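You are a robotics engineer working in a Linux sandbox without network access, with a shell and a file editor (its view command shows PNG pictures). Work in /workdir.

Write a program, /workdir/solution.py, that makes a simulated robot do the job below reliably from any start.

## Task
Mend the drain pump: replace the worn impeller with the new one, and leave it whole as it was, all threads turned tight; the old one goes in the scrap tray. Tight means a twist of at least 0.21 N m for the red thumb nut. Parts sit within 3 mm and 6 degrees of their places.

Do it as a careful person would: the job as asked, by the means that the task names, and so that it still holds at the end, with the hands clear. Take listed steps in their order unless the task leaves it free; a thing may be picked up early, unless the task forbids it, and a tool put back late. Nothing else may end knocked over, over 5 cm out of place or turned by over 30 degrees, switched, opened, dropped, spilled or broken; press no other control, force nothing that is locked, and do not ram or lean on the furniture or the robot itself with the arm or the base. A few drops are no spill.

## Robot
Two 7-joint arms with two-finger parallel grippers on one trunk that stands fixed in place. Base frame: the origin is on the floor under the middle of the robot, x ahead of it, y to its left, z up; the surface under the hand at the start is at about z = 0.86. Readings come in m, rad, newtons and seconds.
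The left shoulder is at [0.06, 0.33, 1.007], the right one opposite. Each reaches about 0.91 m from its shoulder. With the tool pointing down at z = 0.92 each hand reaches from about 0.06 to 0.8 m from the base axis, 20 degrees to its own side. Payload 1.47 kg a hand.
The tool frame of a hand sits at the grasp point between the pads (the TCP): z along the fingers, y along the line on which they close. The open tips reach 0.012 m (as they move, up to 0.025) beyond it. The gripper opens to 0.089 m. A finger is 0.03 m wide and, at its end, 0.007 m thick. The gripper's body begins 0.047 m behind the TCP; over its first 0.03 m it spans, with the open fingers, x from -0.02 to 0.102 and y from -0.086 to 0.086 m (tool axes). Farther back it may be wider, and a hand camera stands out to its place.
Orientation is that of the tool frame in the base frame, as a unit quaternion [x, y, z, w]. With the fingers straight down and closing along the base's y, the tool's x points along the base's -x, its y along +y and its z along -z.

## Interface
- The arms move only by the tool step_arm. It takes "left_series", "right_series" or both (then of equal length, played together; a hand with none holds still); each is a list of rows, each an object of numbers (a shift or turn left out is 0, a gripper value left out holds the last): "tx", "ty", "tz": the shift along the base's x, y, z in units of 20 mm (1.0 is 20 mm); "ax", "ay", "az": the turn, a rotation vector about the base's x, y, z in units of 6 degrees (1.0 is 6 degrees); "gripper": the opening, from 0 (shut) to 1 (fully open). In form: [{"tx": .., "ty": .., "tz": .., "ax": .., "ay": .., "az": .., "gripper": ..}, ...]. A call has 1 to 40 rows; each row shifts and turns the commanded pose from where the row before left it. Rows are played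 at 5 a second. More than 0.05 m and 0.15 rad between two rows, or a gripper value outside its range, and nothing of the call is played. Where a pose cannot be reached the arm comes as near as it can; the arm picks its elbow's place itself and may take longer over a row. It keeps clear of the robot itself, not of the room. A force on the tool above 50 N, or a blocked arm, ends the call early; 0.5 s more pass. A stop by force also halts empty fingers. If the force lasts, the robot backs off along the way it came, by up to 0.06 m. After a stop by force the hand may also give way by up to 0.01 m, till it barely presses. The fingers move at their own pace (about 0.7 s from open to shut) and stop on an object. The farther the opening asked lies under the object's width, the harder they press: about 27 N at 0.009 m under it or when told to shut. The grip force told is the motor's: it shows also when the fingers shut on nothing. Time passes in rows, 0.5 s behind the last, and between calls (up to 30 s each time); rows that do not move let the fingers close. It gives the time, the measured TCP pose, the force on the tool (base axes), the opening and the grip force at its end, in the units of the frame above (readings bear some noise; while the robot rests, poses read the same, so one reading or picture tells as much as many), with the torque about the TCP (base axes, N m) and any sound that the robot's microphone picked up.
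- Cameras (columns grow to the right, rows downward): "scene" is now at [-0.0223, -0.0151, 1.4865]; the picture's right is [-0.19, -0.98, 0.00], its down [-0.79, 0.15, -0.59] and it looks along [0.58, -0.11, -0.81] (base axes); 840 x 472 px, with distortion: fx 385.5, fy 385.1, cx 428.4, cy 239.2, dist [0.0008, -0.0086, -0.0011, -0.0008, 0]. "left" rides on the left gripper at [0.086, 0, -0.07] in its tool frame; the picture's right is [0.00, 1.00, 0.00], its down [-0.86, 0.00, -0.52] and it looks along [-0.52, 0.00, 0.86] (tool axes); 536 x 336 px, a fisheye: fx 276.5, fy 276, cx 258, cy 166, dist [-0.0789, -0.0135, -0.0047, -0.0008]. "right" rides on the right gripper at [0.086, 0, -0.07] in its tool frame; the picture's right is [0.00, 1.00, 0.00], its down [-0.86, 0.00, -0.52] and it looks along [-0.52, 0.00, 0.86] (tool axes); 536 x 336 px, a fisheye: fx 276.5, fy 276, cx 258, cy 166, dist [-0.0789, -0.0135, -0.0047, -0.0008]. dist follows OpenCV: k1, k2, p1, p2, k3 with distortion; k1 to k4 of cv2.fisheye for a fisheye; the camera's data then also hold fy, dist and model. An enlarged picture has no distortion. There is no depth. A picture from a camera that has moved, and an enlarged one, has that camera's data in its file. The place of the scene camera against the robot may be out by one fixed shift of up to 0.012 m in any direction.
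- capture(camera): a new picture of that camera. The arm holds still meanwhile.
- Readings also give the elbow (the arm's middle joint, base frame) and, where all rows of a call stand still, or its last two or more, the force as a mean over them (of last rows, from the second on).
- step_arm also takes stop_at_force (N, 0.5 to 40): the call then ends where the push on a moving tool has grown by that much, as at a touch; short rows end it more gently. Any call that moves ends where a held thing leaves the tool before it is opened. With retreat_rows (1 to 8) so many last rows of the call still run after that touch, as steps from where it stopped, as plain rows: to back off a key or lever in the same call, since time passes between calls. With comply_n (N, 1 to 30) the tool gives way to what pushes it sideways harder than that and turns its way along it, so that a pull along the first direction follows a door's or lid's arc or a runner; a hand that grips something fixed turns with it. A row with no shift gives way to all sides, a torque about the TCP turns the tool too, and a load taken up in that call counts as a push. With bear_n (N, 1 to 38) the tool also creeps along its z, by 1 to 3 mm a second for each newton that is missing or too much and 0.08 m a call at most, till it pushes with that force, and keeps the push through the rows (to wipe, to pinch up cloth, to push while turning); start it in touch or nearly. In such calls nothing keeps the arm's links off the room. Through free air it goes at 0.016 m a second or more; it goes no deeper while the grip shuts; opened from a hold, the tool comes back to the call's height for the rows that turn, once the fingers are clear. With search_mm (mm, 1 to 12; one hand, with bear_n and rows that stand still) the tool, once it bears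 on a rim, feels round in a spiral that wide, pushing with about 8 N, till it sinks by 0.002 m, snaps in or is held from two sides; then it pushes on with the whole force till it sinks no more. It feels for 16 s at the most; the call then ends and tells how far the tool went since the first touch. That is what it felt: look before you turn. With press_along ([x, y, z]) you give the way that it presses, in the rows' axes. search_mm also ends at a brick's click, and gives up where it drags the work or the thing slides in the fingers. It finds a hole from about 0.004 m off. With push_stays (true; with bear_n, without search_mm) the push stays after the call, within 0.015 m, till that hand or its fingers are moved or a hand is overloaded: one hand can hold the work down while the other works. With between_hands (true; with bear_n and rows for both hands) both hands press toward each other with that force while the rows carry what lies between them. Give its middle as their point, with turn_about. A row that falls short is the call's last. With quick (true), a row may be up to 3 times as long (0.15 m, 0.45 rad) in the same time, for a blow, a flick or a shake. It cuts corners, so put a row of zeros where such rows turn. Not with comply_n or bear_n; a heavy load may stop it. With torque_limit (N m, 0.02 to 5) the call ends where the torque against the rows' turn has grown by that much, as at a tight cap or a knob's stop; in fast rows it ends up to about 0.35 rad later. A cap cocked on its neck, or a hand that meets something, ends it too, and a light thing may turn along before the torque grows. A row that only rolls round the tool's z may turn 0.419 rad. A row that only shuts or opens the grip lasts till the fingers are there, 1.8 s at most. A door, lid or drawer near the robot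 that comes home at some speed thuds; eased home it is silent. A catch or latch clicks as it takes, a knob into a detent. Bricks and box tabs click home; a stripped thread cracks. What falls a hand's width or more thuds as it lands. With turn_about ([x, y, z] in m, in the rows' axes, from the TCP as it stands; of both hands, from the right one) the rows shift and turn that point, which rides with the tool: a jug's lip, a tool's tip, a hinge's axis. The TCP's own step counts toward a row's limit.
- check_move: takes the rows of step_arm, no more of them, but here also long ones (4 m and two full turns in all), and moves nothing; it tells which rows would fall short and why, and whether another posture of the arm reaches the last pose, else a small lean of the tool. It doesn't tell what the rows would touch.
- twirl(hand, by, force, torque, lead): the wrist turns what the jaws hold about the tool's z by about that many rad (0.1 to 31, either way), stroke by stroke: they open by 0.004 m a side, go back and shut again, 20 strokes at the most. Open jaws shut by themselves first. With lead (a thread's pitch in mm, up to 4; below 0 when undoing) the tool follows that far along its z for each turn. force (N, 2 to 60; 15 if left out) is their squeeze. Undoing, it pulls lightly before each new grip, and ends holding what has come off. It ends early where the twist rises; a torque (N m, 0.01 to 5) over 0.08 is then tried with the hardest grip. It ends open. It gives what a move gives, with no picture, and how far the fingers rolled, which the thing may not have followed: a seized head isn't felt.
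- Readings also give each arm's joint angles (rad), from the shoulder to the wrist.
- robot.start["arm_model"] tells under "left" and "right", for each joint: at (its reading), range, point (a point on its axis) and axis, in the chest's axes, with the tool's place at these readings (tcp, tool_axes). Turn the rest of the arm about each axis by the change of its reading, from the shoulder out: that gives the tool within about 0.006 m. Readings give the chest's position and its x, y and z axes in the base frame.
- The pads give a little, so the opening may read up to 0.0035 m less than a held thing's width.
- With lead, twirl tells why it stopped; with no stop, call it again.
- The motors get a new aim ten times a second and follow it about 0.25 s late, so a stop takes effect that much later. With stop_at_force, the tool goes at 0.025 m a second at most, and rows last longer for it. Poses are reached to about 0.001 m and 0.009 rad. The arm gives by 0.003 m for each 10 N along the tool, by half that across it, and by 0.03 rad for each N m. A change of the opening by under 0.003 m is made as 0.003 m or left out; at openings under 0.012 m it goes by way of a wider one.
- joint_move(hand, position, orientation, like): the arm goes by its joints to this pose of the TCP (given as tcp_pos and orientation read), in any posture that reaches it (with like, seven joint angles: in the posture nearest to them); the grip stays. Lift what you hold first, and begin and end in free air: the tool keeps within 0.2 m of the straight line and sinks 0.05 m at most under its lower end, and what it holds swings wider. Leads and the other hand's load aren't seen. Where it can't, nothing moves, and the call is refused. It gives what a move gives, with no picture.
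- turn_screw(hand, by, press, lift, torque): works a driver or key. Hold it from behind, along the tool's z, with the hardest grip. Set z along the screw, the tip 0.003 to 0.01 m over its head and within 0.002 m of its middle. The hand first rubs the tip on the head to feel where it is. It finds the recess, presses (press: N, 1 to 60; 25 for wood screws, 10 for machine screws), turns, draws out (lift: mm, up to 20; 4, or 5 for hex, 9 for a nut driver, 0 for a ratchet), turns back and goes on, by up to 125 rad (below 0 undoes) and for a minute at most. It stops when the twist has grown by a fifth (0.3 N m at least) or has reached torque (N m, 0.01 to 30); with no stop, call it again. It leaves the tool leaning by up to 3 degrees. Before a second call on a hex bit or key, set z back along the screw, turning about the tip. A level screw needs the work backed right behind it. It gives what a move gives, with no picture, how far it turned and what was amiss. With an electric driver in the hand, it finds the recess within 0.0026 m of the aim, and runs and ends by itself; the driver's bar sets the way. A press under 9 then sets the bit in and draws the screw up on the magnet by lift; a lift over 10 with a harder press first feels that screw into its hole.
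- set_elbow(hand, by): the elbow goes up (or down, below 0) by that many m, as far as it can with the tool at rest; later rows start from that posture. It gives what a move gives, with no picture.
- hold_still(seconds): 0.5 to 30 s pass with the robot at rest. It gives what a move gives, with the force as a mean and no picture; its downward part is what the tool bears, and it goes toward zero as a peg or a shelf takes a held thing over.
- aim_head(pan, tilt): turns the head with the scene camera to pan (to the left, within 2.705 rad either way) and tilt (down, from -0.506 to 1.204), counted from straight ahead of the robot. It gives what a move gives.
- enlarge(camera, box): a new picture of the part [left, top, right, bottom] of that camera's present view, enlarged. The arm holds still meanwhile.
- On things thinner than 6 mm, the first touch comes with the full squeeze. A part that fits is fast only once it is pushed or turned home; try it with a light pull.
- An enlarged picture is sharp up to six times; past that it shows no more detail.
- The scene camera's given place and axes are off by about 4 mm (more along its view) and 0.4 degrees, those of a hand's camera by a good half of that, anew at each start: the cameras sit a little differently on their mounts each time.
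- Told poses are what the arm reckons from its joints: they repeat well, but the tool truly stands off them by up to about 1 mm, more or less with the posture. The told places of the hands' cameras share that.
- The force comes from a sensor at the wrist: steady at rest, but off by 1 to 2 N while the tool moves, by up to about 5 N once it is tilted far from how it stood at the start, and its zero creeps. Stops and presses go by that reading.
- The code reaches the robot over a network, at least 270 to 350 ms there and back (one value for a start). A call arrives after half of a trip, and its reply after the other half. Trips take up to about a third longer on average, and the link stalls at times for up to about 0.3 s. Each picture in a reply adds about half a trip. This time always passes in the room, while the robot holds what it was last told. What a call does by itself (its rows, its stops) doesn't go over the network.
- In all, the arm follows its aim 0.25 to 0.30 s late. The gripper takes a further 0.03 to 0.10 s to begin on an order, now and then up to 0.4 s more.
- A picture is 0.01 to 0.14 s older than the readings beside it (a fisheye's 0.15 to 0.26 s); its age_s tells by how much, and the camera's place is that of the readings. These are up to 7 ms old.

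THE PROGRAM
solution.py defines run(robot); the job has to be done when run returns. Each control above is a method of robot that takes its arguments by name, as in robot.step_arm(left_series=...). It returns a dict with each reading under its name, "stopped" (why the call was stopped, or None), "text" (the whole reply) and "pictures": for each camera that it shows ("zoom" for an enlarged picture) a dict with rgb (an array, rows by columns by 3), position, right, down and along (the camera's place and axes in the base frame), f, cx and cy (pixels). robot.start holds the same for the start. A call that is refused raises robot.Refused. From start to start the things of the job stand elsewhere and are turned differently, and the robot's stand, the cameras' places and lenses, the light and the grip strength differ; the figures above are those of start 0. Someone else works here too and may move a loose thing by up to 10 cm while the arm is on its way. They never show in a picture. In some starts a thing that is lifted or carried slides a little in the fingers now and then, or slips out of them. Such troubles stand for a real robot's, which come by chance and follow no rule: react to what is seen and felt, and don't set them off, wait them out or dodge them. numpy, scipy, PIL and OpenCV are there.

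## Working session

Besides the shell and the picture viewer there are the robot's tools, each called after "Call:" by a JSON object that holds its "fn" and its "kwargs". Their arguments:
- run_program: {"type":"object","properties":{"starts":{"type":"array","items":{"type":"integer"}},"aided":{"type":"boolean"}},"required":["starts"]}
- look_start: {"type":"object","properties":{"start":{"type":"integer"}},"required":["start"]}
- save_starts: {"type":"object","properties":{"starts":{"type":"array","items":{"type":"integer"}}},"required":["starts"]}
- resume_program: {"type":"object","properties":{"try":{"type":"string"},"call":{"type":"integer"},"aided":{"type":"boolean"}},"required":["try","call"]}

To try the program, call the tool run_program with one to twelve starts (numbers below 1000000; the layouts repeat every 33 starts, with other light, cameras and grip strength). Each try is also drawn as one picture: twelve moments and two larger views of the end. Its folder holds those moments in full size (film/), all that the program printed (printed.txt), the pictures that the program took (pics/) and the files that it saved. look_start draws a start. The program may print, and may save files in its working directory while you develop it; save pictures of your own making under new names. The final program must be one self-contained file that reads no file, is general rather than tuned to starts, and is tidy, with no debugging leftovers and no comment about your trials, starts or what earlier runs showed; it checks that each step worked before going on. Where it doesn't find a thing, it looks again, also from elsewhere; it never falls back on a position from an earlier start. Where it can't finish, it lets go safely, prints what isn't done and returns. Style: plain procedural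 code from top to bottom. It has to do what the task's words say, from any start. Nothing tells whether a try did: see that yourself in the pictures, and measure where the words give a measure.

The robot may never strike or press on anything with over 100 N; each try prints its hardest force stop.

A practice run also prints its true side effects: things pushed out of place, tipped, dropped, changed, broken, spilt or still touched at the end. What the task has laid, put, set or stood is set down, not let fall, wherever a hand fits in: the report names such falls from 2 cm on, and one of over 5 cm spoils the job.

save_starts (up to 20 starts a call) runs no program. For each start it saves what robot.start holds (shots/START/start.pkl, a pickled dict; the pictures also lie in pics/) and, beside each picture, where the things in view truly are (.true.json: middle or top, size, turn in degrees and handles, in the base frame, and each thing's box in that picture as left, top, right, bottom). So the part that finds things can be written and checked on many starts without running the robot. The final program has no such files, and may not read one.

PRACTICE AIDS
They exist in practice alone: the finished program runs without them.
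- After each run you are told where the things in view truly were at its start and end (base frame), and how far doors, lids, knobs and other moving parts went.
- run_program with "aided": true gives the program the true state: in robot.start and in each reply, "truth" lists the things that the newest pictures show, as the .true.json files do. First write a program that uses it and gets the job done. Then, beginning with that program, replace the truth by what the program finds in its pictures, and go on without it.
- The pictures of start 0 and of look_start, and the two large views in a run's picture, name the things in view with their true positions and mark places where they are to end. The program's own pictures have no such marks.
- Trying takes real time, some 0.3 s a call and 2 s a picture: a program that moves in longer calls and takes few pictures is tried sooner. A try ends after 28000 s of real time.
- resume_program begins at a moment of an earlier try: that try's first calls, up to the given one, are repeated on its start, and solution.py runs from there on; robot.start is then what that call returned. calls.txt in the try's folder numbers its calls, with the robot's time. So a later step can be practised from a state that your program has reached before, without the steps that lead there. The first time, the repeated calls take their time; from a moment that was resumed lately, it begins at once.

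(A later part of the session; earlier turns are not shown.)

```bash
cd /workdir; ls; ls dev tmp; cat tmp/geo.py; cat dev/base.py; nproc; free -g
```

```text
dev
pics
runs
shots
solution.py
start0
tmp
dev:
base.py
cal0.py
e1.py

tmp:
a.png
cal4.npy
geo.py
mont.py
summ.py
summ2.py
import numpy as np, cv2, json, pickle
def project(p,X):
    X=np.asarray(X,float); d=X-np.asarray(p['position'])
    x=d@np.asarray(p['right']); y=d@np.asarray(p['down']); z=d@np.asarray(p['along'])
    zz=np.maximum(z,1e-6); a=x/zz; b=y/zz
    m=p.get('model'); k=p.get('dist')
    if m=='fisheye':
        r=np.hypot(x,y)+1e-12; t=np.arctan2(r,z); td=t*(1+k[0]*t**2+k[1]*t**4+k[2]*t**6+k[3]*t**8)
        a=x/r*td; b=y/r*td
    elif m=='radial':
        r2=a*a+b*b; s=1+k[0]*r2+k[1]*r2**2+k[4]*r2**3
        a,b=a*s+2*k[2]*a*b+k[3]*(r2+2*a*a), b*s+k[2]*(r2+2*b*b)+2*k[3]*a*b
    return np.stack([p['f']*a+p['cx'],p.get('fy',p['f'])*b+p['cy']],-1)
def ortho(p,z,x0,x1,y0,y1,res):
    xs=np.arange(x1,x0,-res); ys=np.arange(y1,y0,-res)
    X,Y=np.meshgrid(xs,ys,indexing='ij')
    uv=project(p,np.stack([X,Y,np.full_like(X,z)],-1)).astype(np.float32)
    return cv2.remap(p['rgb'],uv[...,0],uv[...,1],cv2.INTER_LINEAR)
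def loadpic(path):
    p=json.load(open(path+'.json')); p['rgb']=cv2.imread(path+'.png')[...,::-1].copy()
    for k in ('position','right','down','along'): p[k]=np.array(p[k])
    return p
import math, time, pickle
import numpy as np
import cv2
from scipy.spatial.transform import Rotation as Rot

S = {}
STILL = {'tx': 0.}

def note(r):
    S['last'] = r
    return r

def pose(hand):
    r = S['last']
    return np.array(r[hand + '_tcp_pos']), Rot.from_quat(r[hand + '_orientation'])

def down(yaw):
    return Rot.from_euler('z', yaw) * Rot.from_quat([0, 1, 0, 0])

def yaw_of(R):
    x = R.apply([-1, 0, 0])
    return math.atan2(x[1], x[0])

def wrap(a):
    return (a + math.pi) % (2 * math.pi) - math.pi

def init(robot):
    note(robot.start)
    if 'left_tcp_pos' not in robot.start:
        note(robot.hold_still(seconds=.5))
    for h in ('left', 'right'):
        p, R = pose(h)
        y = yaw_of(R)
        j = S['last'][h + '_joint angles'][6]
        if h == 'right':
            y = y - 2 * math.pi if y > .9 else y
        else:
            y = y + 2 * math.pi if y < -.9 else y
        S[h] = dict(p=p, yaw=y)

def mkrows(d, a, n, grip=None):
    row = dict(tx=float(d[0] / n / .02), ty=float(d[1] / n / .02), tz=float(d[2] / n / .02), az=math.degrees(a) / n / 6)
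    if grip is not None:
        row['gripper'] = float(grip) / .089
    return [dict(row) for _ in range(n)]

def brief(hand, tag=''):
    r = S['last']
    p, R = pose(hand)
    print(f"{tag} t={r['time']:.1f} p={np.round(p,4)} yaw={math.degrees(yaw_of(R)):.1f} F={r[hand+'_contact_force']} T={r[hand+'_ft_torque']} gap={r[hand+'_finger_gap']} gf={r[hand+'_grasp_force']} j7={r[hand+'_joint angles'][6]} stop={(r['stopped'] or '')[:70]}")

def play(robot, hand, rows, **kw):
    for i in range(0, len(rows), 40):
        r = note(robot.step_arm(**{hand + '_series': rows[i:i + 40]}, **kw))
        for w in rows[i:i + 40]:
            S[hand]['p'] = S[hand]['p'] + .02 * np.array([w.get(k, 0) for k in ('tx', 'ty', 'tz')])
            S[hand]['yaw'] += math.radians(6 * w.get('az', 0))
        if r['stopped'] and not kw: print('!!!', r['stopped'])
        if r['stopped'] or 'bear_n' in kw or 'comply_n' in kw:
            p, R = pose(hand)
            S[hand]['p'] = p
            S[hand]['yaw'] += wrap(yaw_of(R) - S[hand]['yaw'])
            break
    return r

def goto(robot, hand, p=None, yaw=None, grip=None, step=.035, hold=0, z=None, **kw):
    p0, y0 = S[hand]['p'], S[hand]['yaw']
    p = p0.copy() if p is None else np.array(p, float)
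    if z is not None: p = np.array([p[0], p[1], z])
    a = 0 if yaw is None else yaw - y0
    d = np.linalg.norm(p - p0)
    n = max(1, math.ceil(d / step), math.ceil(abs(a) / (.14 if d > 0 else .4)))
    return play(robot, hand, mkrows(p - p0, a, n, grip) + [STILL] * hold, **kw)

def grip(robot, hand, g):
    return play(robot, hand, [{'gripper': float(g) / .089}])

def truth(r, name):
    return [t for t in r['truth'] if t['name'] == name]

def extra(r):
    return '\n'.join(l for l in r['text'].split('\n') if not l.startswith(('left_', 'right_', 'chest', 'head', 'time', 'left joints', 'right joints')))

def tr(robot, cam='right', words=('motor', 'nut', 'cover', 'strain', 'impel', 'filter', 'basket')):
    r = robot.capture(camera=cam)
    print('    ', [(t['name'], t.get('centre'), t.get('size'), t.get('yaw'), t.get('tilt')) for t in r['truth'] if any(w in t['name'] for w in words)])
    return r

def undo(robot, H, y0, A):
    for i in range(12):
        dz = A / 6.283 * .001
        play(robot, H, [{'gripper': .22}, STILL] + mkrows([0, 0, dz], A, math.ceil(A / .41)))
        f0 = S['last'][H + '_contact_force'][2]; z0 = pose(H)[0][2]
        if i * A > 4.5 * 6.283:
            play(robot, H, [{'tz': .05}, STILL]); brief(H, f'{i} pull')
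            if pose(H)[0][2] - z0 > .0005 and S['last'][H + '_contact_force'][2] > -1.2: return
            play(robot, H, [{'tz': -.05}])
        play(robot, H, [{'gripper': .43}, STILL] + mkrows([0, 0, 0], -A, math.ceil(A / .41)))

import builtins
def print(*a):
    with open('log.txt', 'a') as f:
        builtins.print(*a, file=f)

def fz(H, tag=''):
    r = S['last']; print(tag, np.round(pose(H)[0], 4), round(math.degrees(yaw_of(pose(H)[1])), 1), r[H + '_contact_force'], r[H + '_ft_torque'], r[H + '_finger_gap'], r[H + '_grasp_force'], extra(r)[:70])

def tq(robot, H, W):
    r = robot.capture(camera=H)
    print('    ', [(t['name'][:8], t.get('centre'), t.get('yaw'), t.get('tilt')) for t in r['truth'] if any(w in t['name'] for w in W)])
    return r

def settle(robot, H, xy):
    for i in range(3):
        e = np.array(xy) - pose(H)[0][:2]
        if np.abs(e).max() < .0003: break
        play(robot, H, mkrows([e[0], e[1], 0], 0, 1))

def project(p,X):
    X=np.asarray(X,float); d=X-np.asarray(p['position'])
    x=d@np.asarray(p['right']); y=d@np.asarray(p['down']); z=d@np.asarray(p['along'])
    zz=np.maximum(z,1e-6); a=x/zz; b=y/zz
    m=p.get('model'); k=p.get('dist')
    if m=='fisheye':
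        r=np.hypot(x,y)+1e-12; t=np.arctan2(r,z); td=t*(1+k[0]*t**2+k[1]*t**4+k[2]*t**6+k[3]*t**8)
        a=x/r*td; b=y/r*td
    return np.stack([p['f']*a+p['cx'],p.get('fy',p['f'])*b+p['cy']],-1)

def zoom_at(robot, H, X, size):
    p, R = pose(H)
    c = dict(robot.start['pictures'].get(H) or S['lens' + H])
    c.update(position=p + R.apply([.086, 0, -.07]), right=R.apply([0, 1, 0]), down=R.apply([-.857, 0, -.516]), along=R.apply([-.516, 0, .857]))
    u, v = project(c, X)
    h = c['f'] * size / 2 / np.linalg.norm(np.array(X) - c['position'])
    box = [int(max(0, u - h)), int(max(0, v - h)), int(min(536, u + h)), int(min(336, v + h))]
    r = robot.enlarge(camera=H, box=box)
    print('zoom', box, r['text'])
    return r['pictures']['zoom']
2
               total        used        free      shared  buff/cache   available
Mem:               3           0           3           0           0           3
Swap:              0           0           0
```

```bash
cd /workdir; cat dev/cal0.py; cat dev/e1.py; cat tmp/summ2.py; python3 tmp/summ2.py; cat tmp/mont.py
```

```text
import sys; sys.path.insert(0,'/workdir/tmp')
from geo import *
import glob
from scipy.spatial.transform import Rotation as Rot
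from scipy.optimize import least_squares
def corr(p,c):
    A=np.array([p['right'],p['down'],p['along']]).T
    U,_,V=np.linalg.svd(A); A=U@V
    B=A@Rot.from_rotvec(c[3:6]).as_matrix()
    q=dict(p); q.update(position=p['position']+A@c[:3],right=B[:,0],down=B[:,1],along=B[:,2]); return q
def ringpts(c,r,n=90):
    a=np.arange(n)*2*np.pi/n; d=np.stack([np.cos(a),np.sin(a),0*a],1); return np.array(c)+r*d,d
def edges(p,img,P,D,w):
    t=np.linspace(-w,w,81)
    uv=project(p,P[:,None]+t[None,:,None]*D[:,None]).astype(np.float32)
    prof=cv2.remap(img,uv[...,0],uv[...,1],cv2.INTER_LINEAR,borderMode=cv2.BORDER_REPLICATE)
    g=cv2.GaussianBlur(-np.gradient(prof,axis=1),(9,1),1.5)
    i=g.argmax(1); k=np.arange(len(P))
    return uv[k,i],g[k,i]
def back(p,uv,z):
    d=np.outer((uv[:,0]-p['cx'])/p['f'],p['right'])+np.outer((uv[:,1]-p['cy'])/p['f'],p['down'])+p['along']
    return p['position']+d*((z-p['position'][2])/d[:,2])[:,None]
if __name__=='__main__':
    fs=sorted(glob.glob('/workdir/runs/016_start4/pics/*zoom.png'))[:24]
    pics=[loadpic(f[:-4]) for f in fs]
    x=np.array([0,0,0,0,0,0,.386,-.179,.374,-.127,.397,-.231,.009,.0136,1.003])
    for it,w in enumerate((.005,.003,.0015,.001)):
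        obs=[]
        for i,p in enumerate(pics):
            k=i%4
            if k==0: continue
            q=corr(p,x); im=p['rgb'].astype(np.float32)
            c=x[4+2*k:6+2*k]
            if k==1: P,D=ringpts([*c,1.014],x[12]); img=-im.mean(2)
            else:
                P,D=ringpts([*c,x[14]],x[13],360); img=im[...,0]-im[...,1]
                m=D@(P.mean(0)-q['position'])>0.005; P,D=P[m],D[m]
            if len(P)==0: continue
            uv,g=edges(q,img,P,D,w); obs.append((i,k,uv))
        def res(x):
            out=[]
            for i,k,uv in obs:
                X=back(corr(pics[i],x),uv,1.014 if k==1 else x[14])
                out.append((np.linalg.norm(X[:,:2]-x[4+2*k:6+2*k],axis=1)-x[12 if k==1 else 13])*1000)
            return out
        s=least_squares(lambda x:np.concatenate(res(x)),x,loss='soft_l1',f_scale=.3,x_scale=1e-3); x=s.x
        print(np.round(x*1000,2),np.std(s.fun))
    print('stud dist',np.linalg.norm(x[8:10]-x[10:12]),'mid',(x[8:10]+x[10:12])/2,'yaw',np.degrees(np.arctan2(*(x[10:12]-x[8:10])[::-1])))
    for (i,k,uv),r in zip(obs,res(x)): print(i,k,len(r),np.round([r.mean(),r.std()],3),end='; ')
    np.save('/workdir/tmp/cal4.npy',x)
def run(robot):
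    init(robot)
    H = 'right'
    goto(robot, 'left', [.3, .45, 1.15])
    c = np.array([.386, -.179])
    N = [[.374, -.127, 1.0], [.397, -.231, 1.0]]
    for yaw, back, side, z in ((0, 0, 0, 1.07), (-.8, .03, .02, 1.06), (-1.6, 0, -.03, 1.08), (-2.4, .05, 0, 1.06), (-3.1, 0, .0, 1.07), (-3.1, .06, .03, 1.12)):
        f = np.array([math.cos(yaw), math.sin(yaw)]); l = np.array([-f[1], f[0]])
        xy = c + back * f + side * l
        goto(robot, H, [xy[0], xy[1], z], yaw, hold=1)
        zoom_at(robot, H, [c[0], c[1], .995], .15)
        zoom_at(robot, H, [c[0], c[1], 1.01], .05)
        zoom_at(robot, H, N[0], .05)
        zoom_at(robot, H, N[1], .05)
    robot.enlarge(camera=H, box=[100, 100, 400, 200])
    robot.enlarge(camera=H, box=[0, 0, 536, 336])
import json,pickle,glob,numpy as np
for s in range(33):
    seen={}
    for c in ['scene','left','right']:
        for t in json.load(open(f'shots/{s}/pics/000_{c}.true.json'))['things']:
            seen[t['name']]=t
    print(s,' | '.join(f"{n[:6]} {seen[n]['centre'][0]:.3f} {seen[n]['centre'][1]:.3f} z{seen[n]['foot_top_z'][0]:.3f} {seen[n]['yaw']:.0f}" if n in seen else '-' for n in ['drain pump motor','new impeller','scrap tray','pump leaflet']))
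0 drain  0.362 -0.203 z0.860 -119 | new im 0.326 0.132 z0.864 96 | scrap  0.439 -0.034 z0.860 179 | pump l 0.345 -0.576 z0.860 -92
1 drain  0.385 -0.021 z0.860 -98 | new im 0.402 0.239 z0.864 100 | scrap  0.535 0.210 z0.860 90 | pump l 0.439 -0.392 z0.860 -89
2 drain  0.546 -0.078 z0.860 -64 | new im 0.448 0.188 z0.864 112 | scrap  0.585 0.160 z0.860 90 | pump l 0.515 -0.490 z0.860 -89
3 drain  0.392 -0.143 z0.860 -98 | new im 0.350 0.062 z0.864 84 | scrap  0.485 0.160 z0.860 90 | pump l 0.386 -0.511 z0.860 -90
4 drain  0.386 -0.179 z0.860 -77 | new im 0.308 0.022 z0.864 84 | scrap  0.435 0.060 z0.860 90 | -
5 drain  0.465 -0.065 z0.860 -121 | new im 0.397 0.138 z0.864 100 | scrap  0.535 0.110 z0.860 90 | pump l 0.421 -0.516 z0.860 -92
6 drain  0.425 -0.068 z0.860 -83 | new im 0.308 0.202 z0.864 84 | scrap  0.435 0.160 z0.860 90 | -
7 drain  0.470 -0.068 z0.860 -81 | new im 0.379 0.128 z0.864 83 | scrap  0.535 0.110 z0.860 90 | pump l 0.432 -0.505 z0.860 -87
8 drain  0.445 -0.111 z0.860 -126 | new im 0.391 0.132 z0.864 84 | scrap  0.535 0.110 z0.860 90 | pump l 0.457 -0.523 z0.860 -88
9 drain  0.353 -0.018 z0.860 -91 | new im 0.348 0.191 z0.864 104 | scrap  0.485 0.160 z0.860 90 | -
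10 drain  0.409 -0.096 z0.860 -137 | new im 0.354 0.118 z0.864 89 | scrap  0.485 0.160 z0.860 90 | pump l 0.416 -0.487 z0.860 -90
11 drain  0.424 -0.023 z0.860 -84 | new im 0.309 0.170 z0.864 87 | scrap  0.435 0.210 z0.860 90 | -
12 drain  0.523 -0.169 z0.860 -80 | new im 0.394 0.041 z0.864 88 | scrap  0.535 0.060 z0.860 90 | -
13 drain  0.459 -0.028 z0.860 -77 | new im 0.355 0.154 z0.864 95 | scrap  0.485 0.210 z0.860 90 | pump l 0.408 -0.390 z0.860 -95
14 drain  0.374 -0.167 z0.860 -78 | new im 0.283 0.096 z0.864 100 | scrap  0.435 0.160 z0.860 90 | pump l 0.356 -0.504 z0.860 -95
15 drain  0.545 -0.082 z0.860 -131 | new im 0.453 0.144 z0.864 101 | scrap  0.585 0.160 z0.860 90 | pump l 0.500 -0.498 z0.860 -83
16 drain  0.406 -0.114 z0.860 -39 | new im 0.340 0.137 z0.864 95 | scrap  0.485 0.110 z0.860 90 | pump l 0.404 -0.467 z0.860 -94
17 drain  0.478 0.030 z0.860 -77 | new im 0.381 0.233 z0.864 85 | - | -
18 drain  0.472 -0.019 z0.860 -86 | new im 0.408 0.148 z0.864 93 | scrap  0.535 0.160 z0.860 90 | pump l 0.450 -0.432 z0.860 -93
19 drain  0.548 -0.065 z0.860 -84 | new im 0.557 0.281 z0.864 99 | scrap  0.586 0.120 z0.860 82 | pump l 0.501 -0.406 z0.860 -89
20 drain  0.367 -0.077 z0.860 -132 | new im 0.347 0.117 z0.864 107 | scrap  0.485 0.110 z0.860 90 | -
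21 drain  0.455 -0.147 z0.860 -87 | new im 0.463 0.096 z0.864 92 | scrap  0.585 0.060 z0.860 90 | pump l 0.501 -0.552 z0.860 -86
22 drain  0.411 -0.184 z0.860 -112 | new im 0.358 0.143 z0.864 91 | scrap  0.431 -0.019 z0.860 -1 | pump l 0.335 -0.608 z0.860 -88
23 drain  0.347 -0.166 z0.860 -88 | new im 0.354 0.110 z0.864 105 | scrap  0.489 -0.056 z0.860 -79 | pump l 0.391 -0.571 z0.860 -95
24 drain  0.459 -0.056 z0.860 -124 | new im 0.399 0.251 z0.864 87 | scrap  0.535 0.210 z0.860 90 | pump l 0.439 -0.400 z0.860 -83
25 drain  0.321 -0.067 z0.860 -75 | new im 0.295 0.155 z0.864 104 | scrap  0.435 0.160 z0.860 90 | -
26 drain  0.350 -0.191 z0.860 -140 | new im 0.296 0.034 z0.864 65 | scrap  0.435 0.010 z0.860 90 | pump l 0.342 -0.585 z0.860 -82
27 drain  0.424 -0.147 z0.860 -107 | new im 0.300 0.067 z0.864 92 | scrap  0.435 0.110 z0.860 90 | -
28 drain  0.469 -0.139 z0.860 -97 | new im 0.349 0.042 z0.864 103 | scrap  0.485 0.060 z0.860 90 | -
29 drain  0.395 -0.058 z0.860 -93 | new im 0.358 0.181 z0.864 84 | scrap  0.485 0.160 z0.860 90 | pump l 0.404 -0.510 z0.860 -95
30 drain  0.412 -0.240 z0.860 -45 | new im 0.344 0.100 z0.864 100 | scrap  0.485 0.060 z0.860 90 | -
31 drain  0.438 -0.040 z0.860 -55 | new im 0.380 0.135 z0.864 99 | scrap  0.535 0.160 z0.860 90 | -
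32 drain  0.443 -0.144 z0.860 -80 | new im 0.402 0.220 z0.864 83 | scrap  0.480 0.066 z0.860 78 | pump l 0.370 -0.528 z0.860 -91
import sys,cv2,numpy as np,glob
# usage: mont.py cols width files...
cols=int(sys.argv[1]); w=int(sys.argv[2]); ims=[]
for f in sys.argv[3:]:
    im=cv2.imread(f); h=int(w*0.627); s=min(w/im.shape[1],h/im.shape[0])
    im=cv2.resize(im,None,fx=s,fy=s,interpolation=cv2.INTER_AREA if s<1 else cv2.INTER_CUBIC)
    c=np.zeros((h,w,3),np.uint8); c[:im.shape[0],:im.shape[1]]=im[:h,:w]
    cv2.putText(c,f.split('/')[-1][:-4],(3,14),0,0.45,(0,255,255),1); ims.append(c)
while len(ims)%cols: ims.append(np.zeros_like(ims[0]))
cv2.imwrite('/workdir/tmp/a.png',np.vstack([np.hstack(ims[i:i+cols]) for i in range(0,len(ims),cols)]))
```

```bash
cd /workdir; ls runs runs/016_start4/pics | head -80; python3 tmp/mont.py 2 840 shots/0/pics/000_scene.png shots/1/pics/000_scene.png shots/19/pics/000_scene.png shots/30/pics/000_scene.png
```

```text
runs:
003_start4
004_start4
005_start4
006_start4
007_start4
008_start4
009_start4
010_start4
011_start4
012_start4
013_start4
014_start4
015_start4
016_start4

runs/016_start4/pics:
000_left.json
000_left.png
000_right.json
000_right.png
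000_scene.json
000_scene.png
004_zoom.json
004_zoom.png
005_zoom.json
005_zoom.png
006_zoom.json
006_zoom.png
007_zoom.json
007_zoom.png
009_zoom.json
009_zoom.png
010_zoom.json
010_zoom.png
012_zoom.json
012_zoom.png
013_zoom.json
013_zoom.png
015_zoom.json
015_zoom.png
016_zoom.json
016_zoom.png
017_zoom.json
017_zoom.png
019_zoom.json
019_zoom.png
021_zoom.json
021_zoom.png
022_zoom.json
022_zoom.png
023_zoom.json
023_zoom.png
024_zoom.json
024_zoom.png
027_zoom.json
027_zoom.png
028_zoom.json
028_zoom.png
029_zoom.json
029_zoom.png
030_zoom.json
030_zoom.png
032_zoom.json
032_zoom.png
033_zoom.json
033_zoom.png
034_zoom.json
034_zoom.png
036_zoom.json
036_zoom.png
037_zoom.json
037_zoom.png
038_zoom.json
038_zoom.png
```

View /workdir/tmp/a.png

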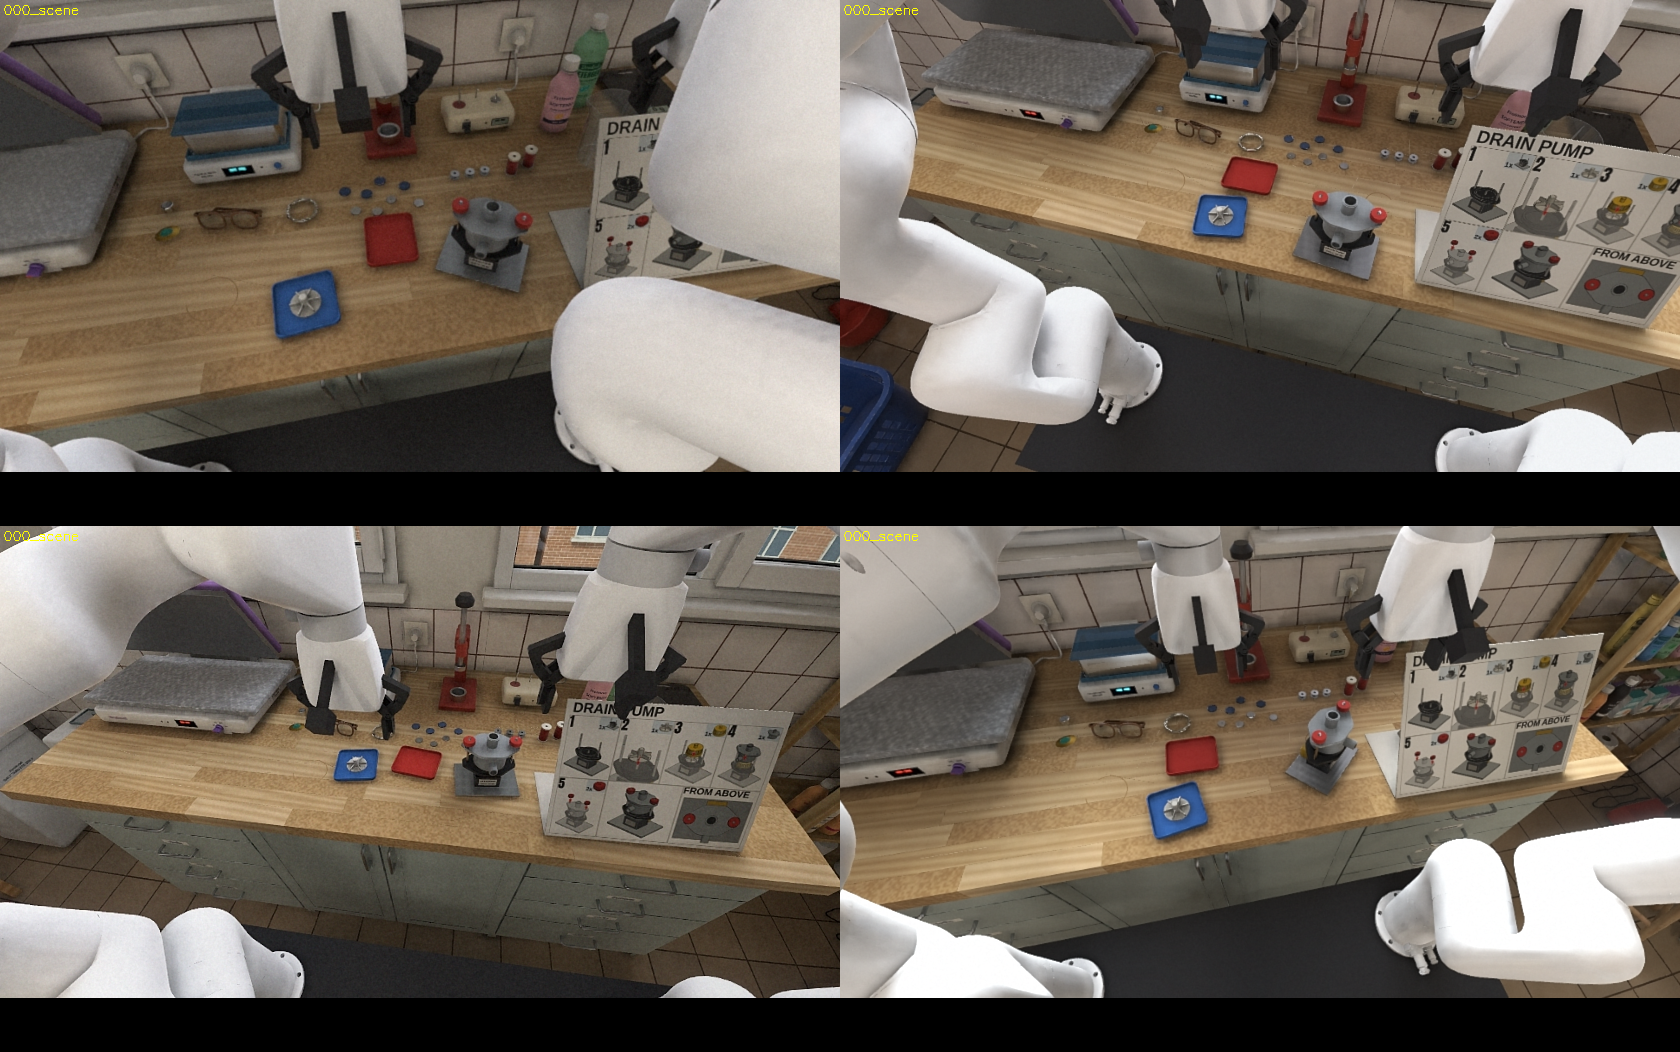

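```bash
cd /workdir; python3 - <<'E'
import cv2,numpy as np,glob
fs=['runs/016_start4/pics/%03d_zoom.png'%i for i in (4,9,15,21,27,33)]
ims=[cv2.imread(f) for f in fs]
cv2.imwrite('tmp/a.png',np.vstack([np.hstack(ims[:3]),np.hstack(ims[3:])]))
E
for r in 007 008 009 010 011 012 013 014 015; do echo $r; ls runs/${r}_start4/pics | grep png | tr '\n' ' '; echo; done
```

```text
007
082_right.png 088_right.png 089_zoom.png 096_right.png 098_zoom.png 136_right.png 137_zoom.png 145_right.png 
008
147_right.png 149_right.png 150_zoom.png 159_right.png 161_right.png 162_zoom.png 163_zoom.png 166_scene.png 167_zoom.png 
009
148_right.png 158_right.png 159_zoom.png 164_right.png 170_right.png 176_right.png 177_zoom.png 181_right.png 182_zoom.png 183_zoom.png 186_zoom.png 191_right.png 
010
192_right.png 202_right.png 204_zoom.png 205_zoom.png 212_zoom.png 214_right.png 215_zoom.png 219_zoom.png 222_zoom.png 223_right.png 226_right.png 244_right.png 
011
245_right.png 248_zoom.png 254_zoom.png 260_right.png 263_right.png 268_zoom.png 272_right.png 281_right.png 284_right.png 292_right.png 294_right.png 296_right.png 
012
246_right.png 259_right.png 272_right.png 275_right.png 278_right.png 289_right.png 293_right.png 300_right.png 308_right.png 316_right.png 324_right.png 326_right.png 
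013
246_right.png 250_right.png 261_right.png 272_right.png 275_right.png 284_right.png 289_right.png 290_right.png 
014
327_right.png 333_right.png 341_right.png 349_right.png 356_right.png 360_right.png 365_right.png 369_right.png 373_right.png 377_right.png 380_right.png 
015
382_right.png 386_right.png 403_right.png 434_right.png 464_right.png 
```

View /workdir/tmp/a.png

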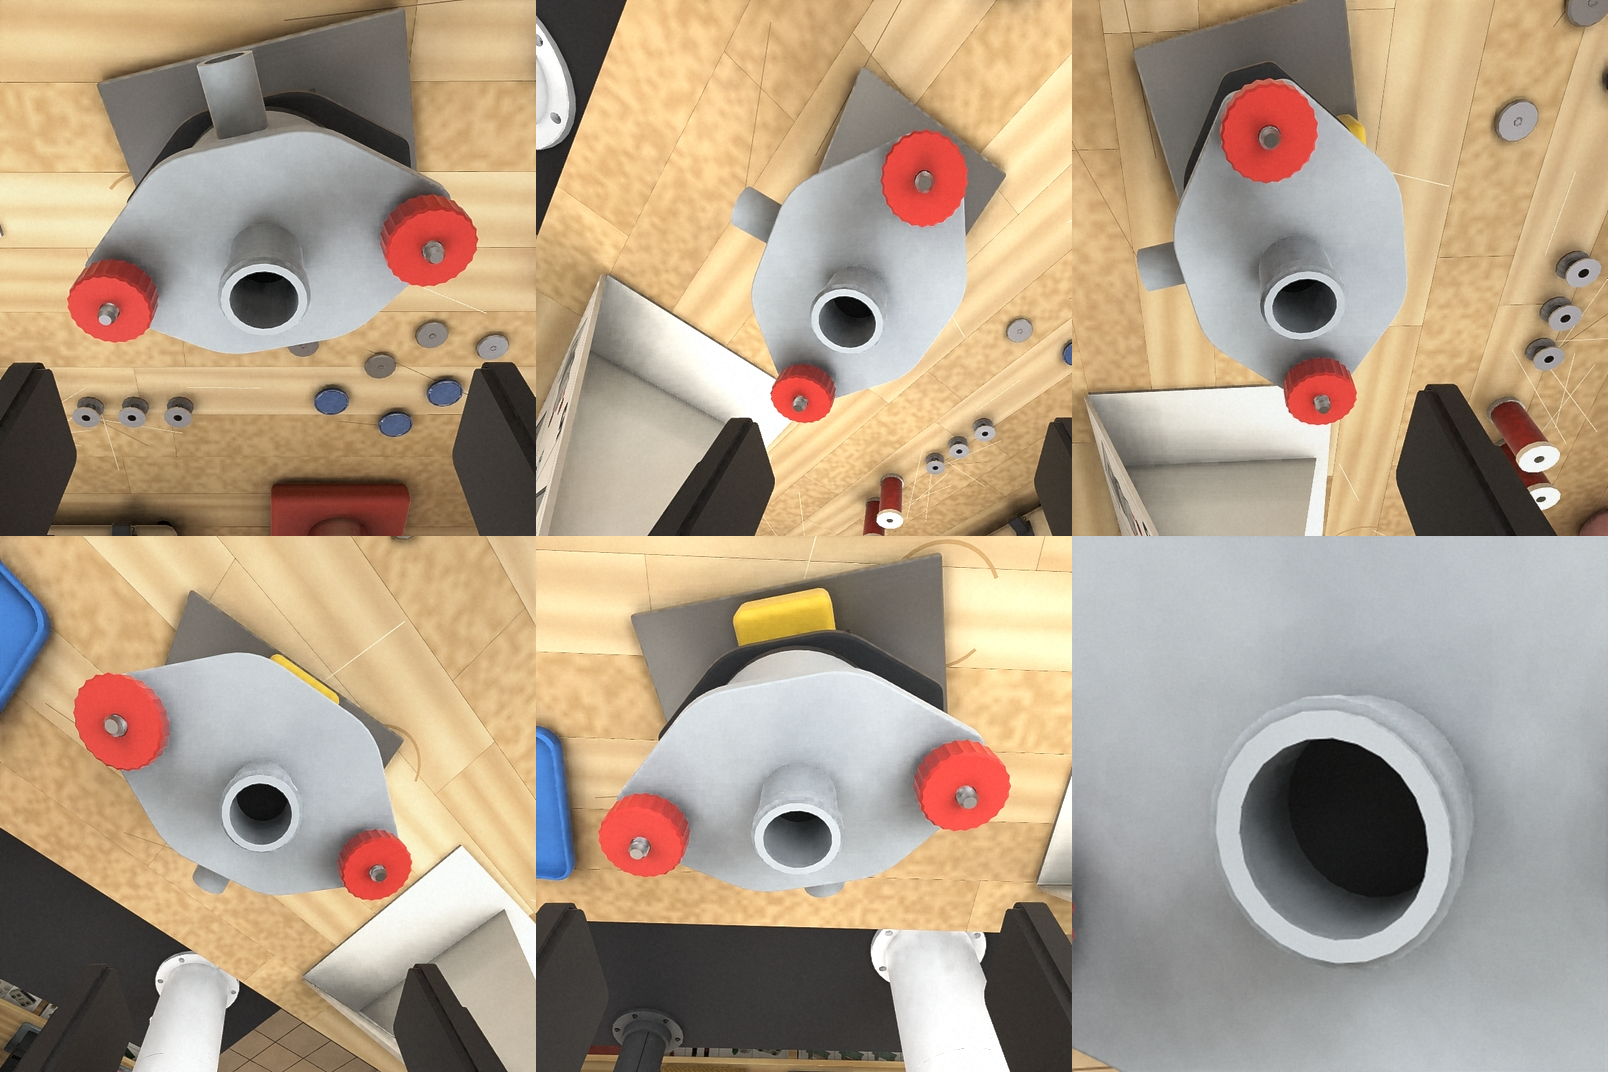

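```bash
cd /workdir; python3 - <<'E'
import cv2,numpy as np,glob
def m(fs,out):
    ims=[]
    for f in fs:
        r,n=f.split('/'); im=cv2.imread(glob.glob(f'runs/{r}_start4/pics/{n}_*.png')[0]); c=np.zeros((536,536,3),np.uint8); c[:im.shape[0],:im.shape[1]]=im[:536,:536]
        cv2.putText(c,f,(3,14),0,0.5,(0,255,255),1); ims.append(c)
    cv2.imwrite(out,np.vstack([np.hstack(ims[i:i+3]) for i in range(0,len(ims),3)]))
m(['007/089','007/098','007/137','008/149','008/150','008/162','009/159','009/170','009/177'],'tmp/a.png')
m(['009/182','009/183','010/204','010/212','010/215','010/219','010/222','011/248','011/254'],'tmp/b.png')
E
```

```text
(no output)
```

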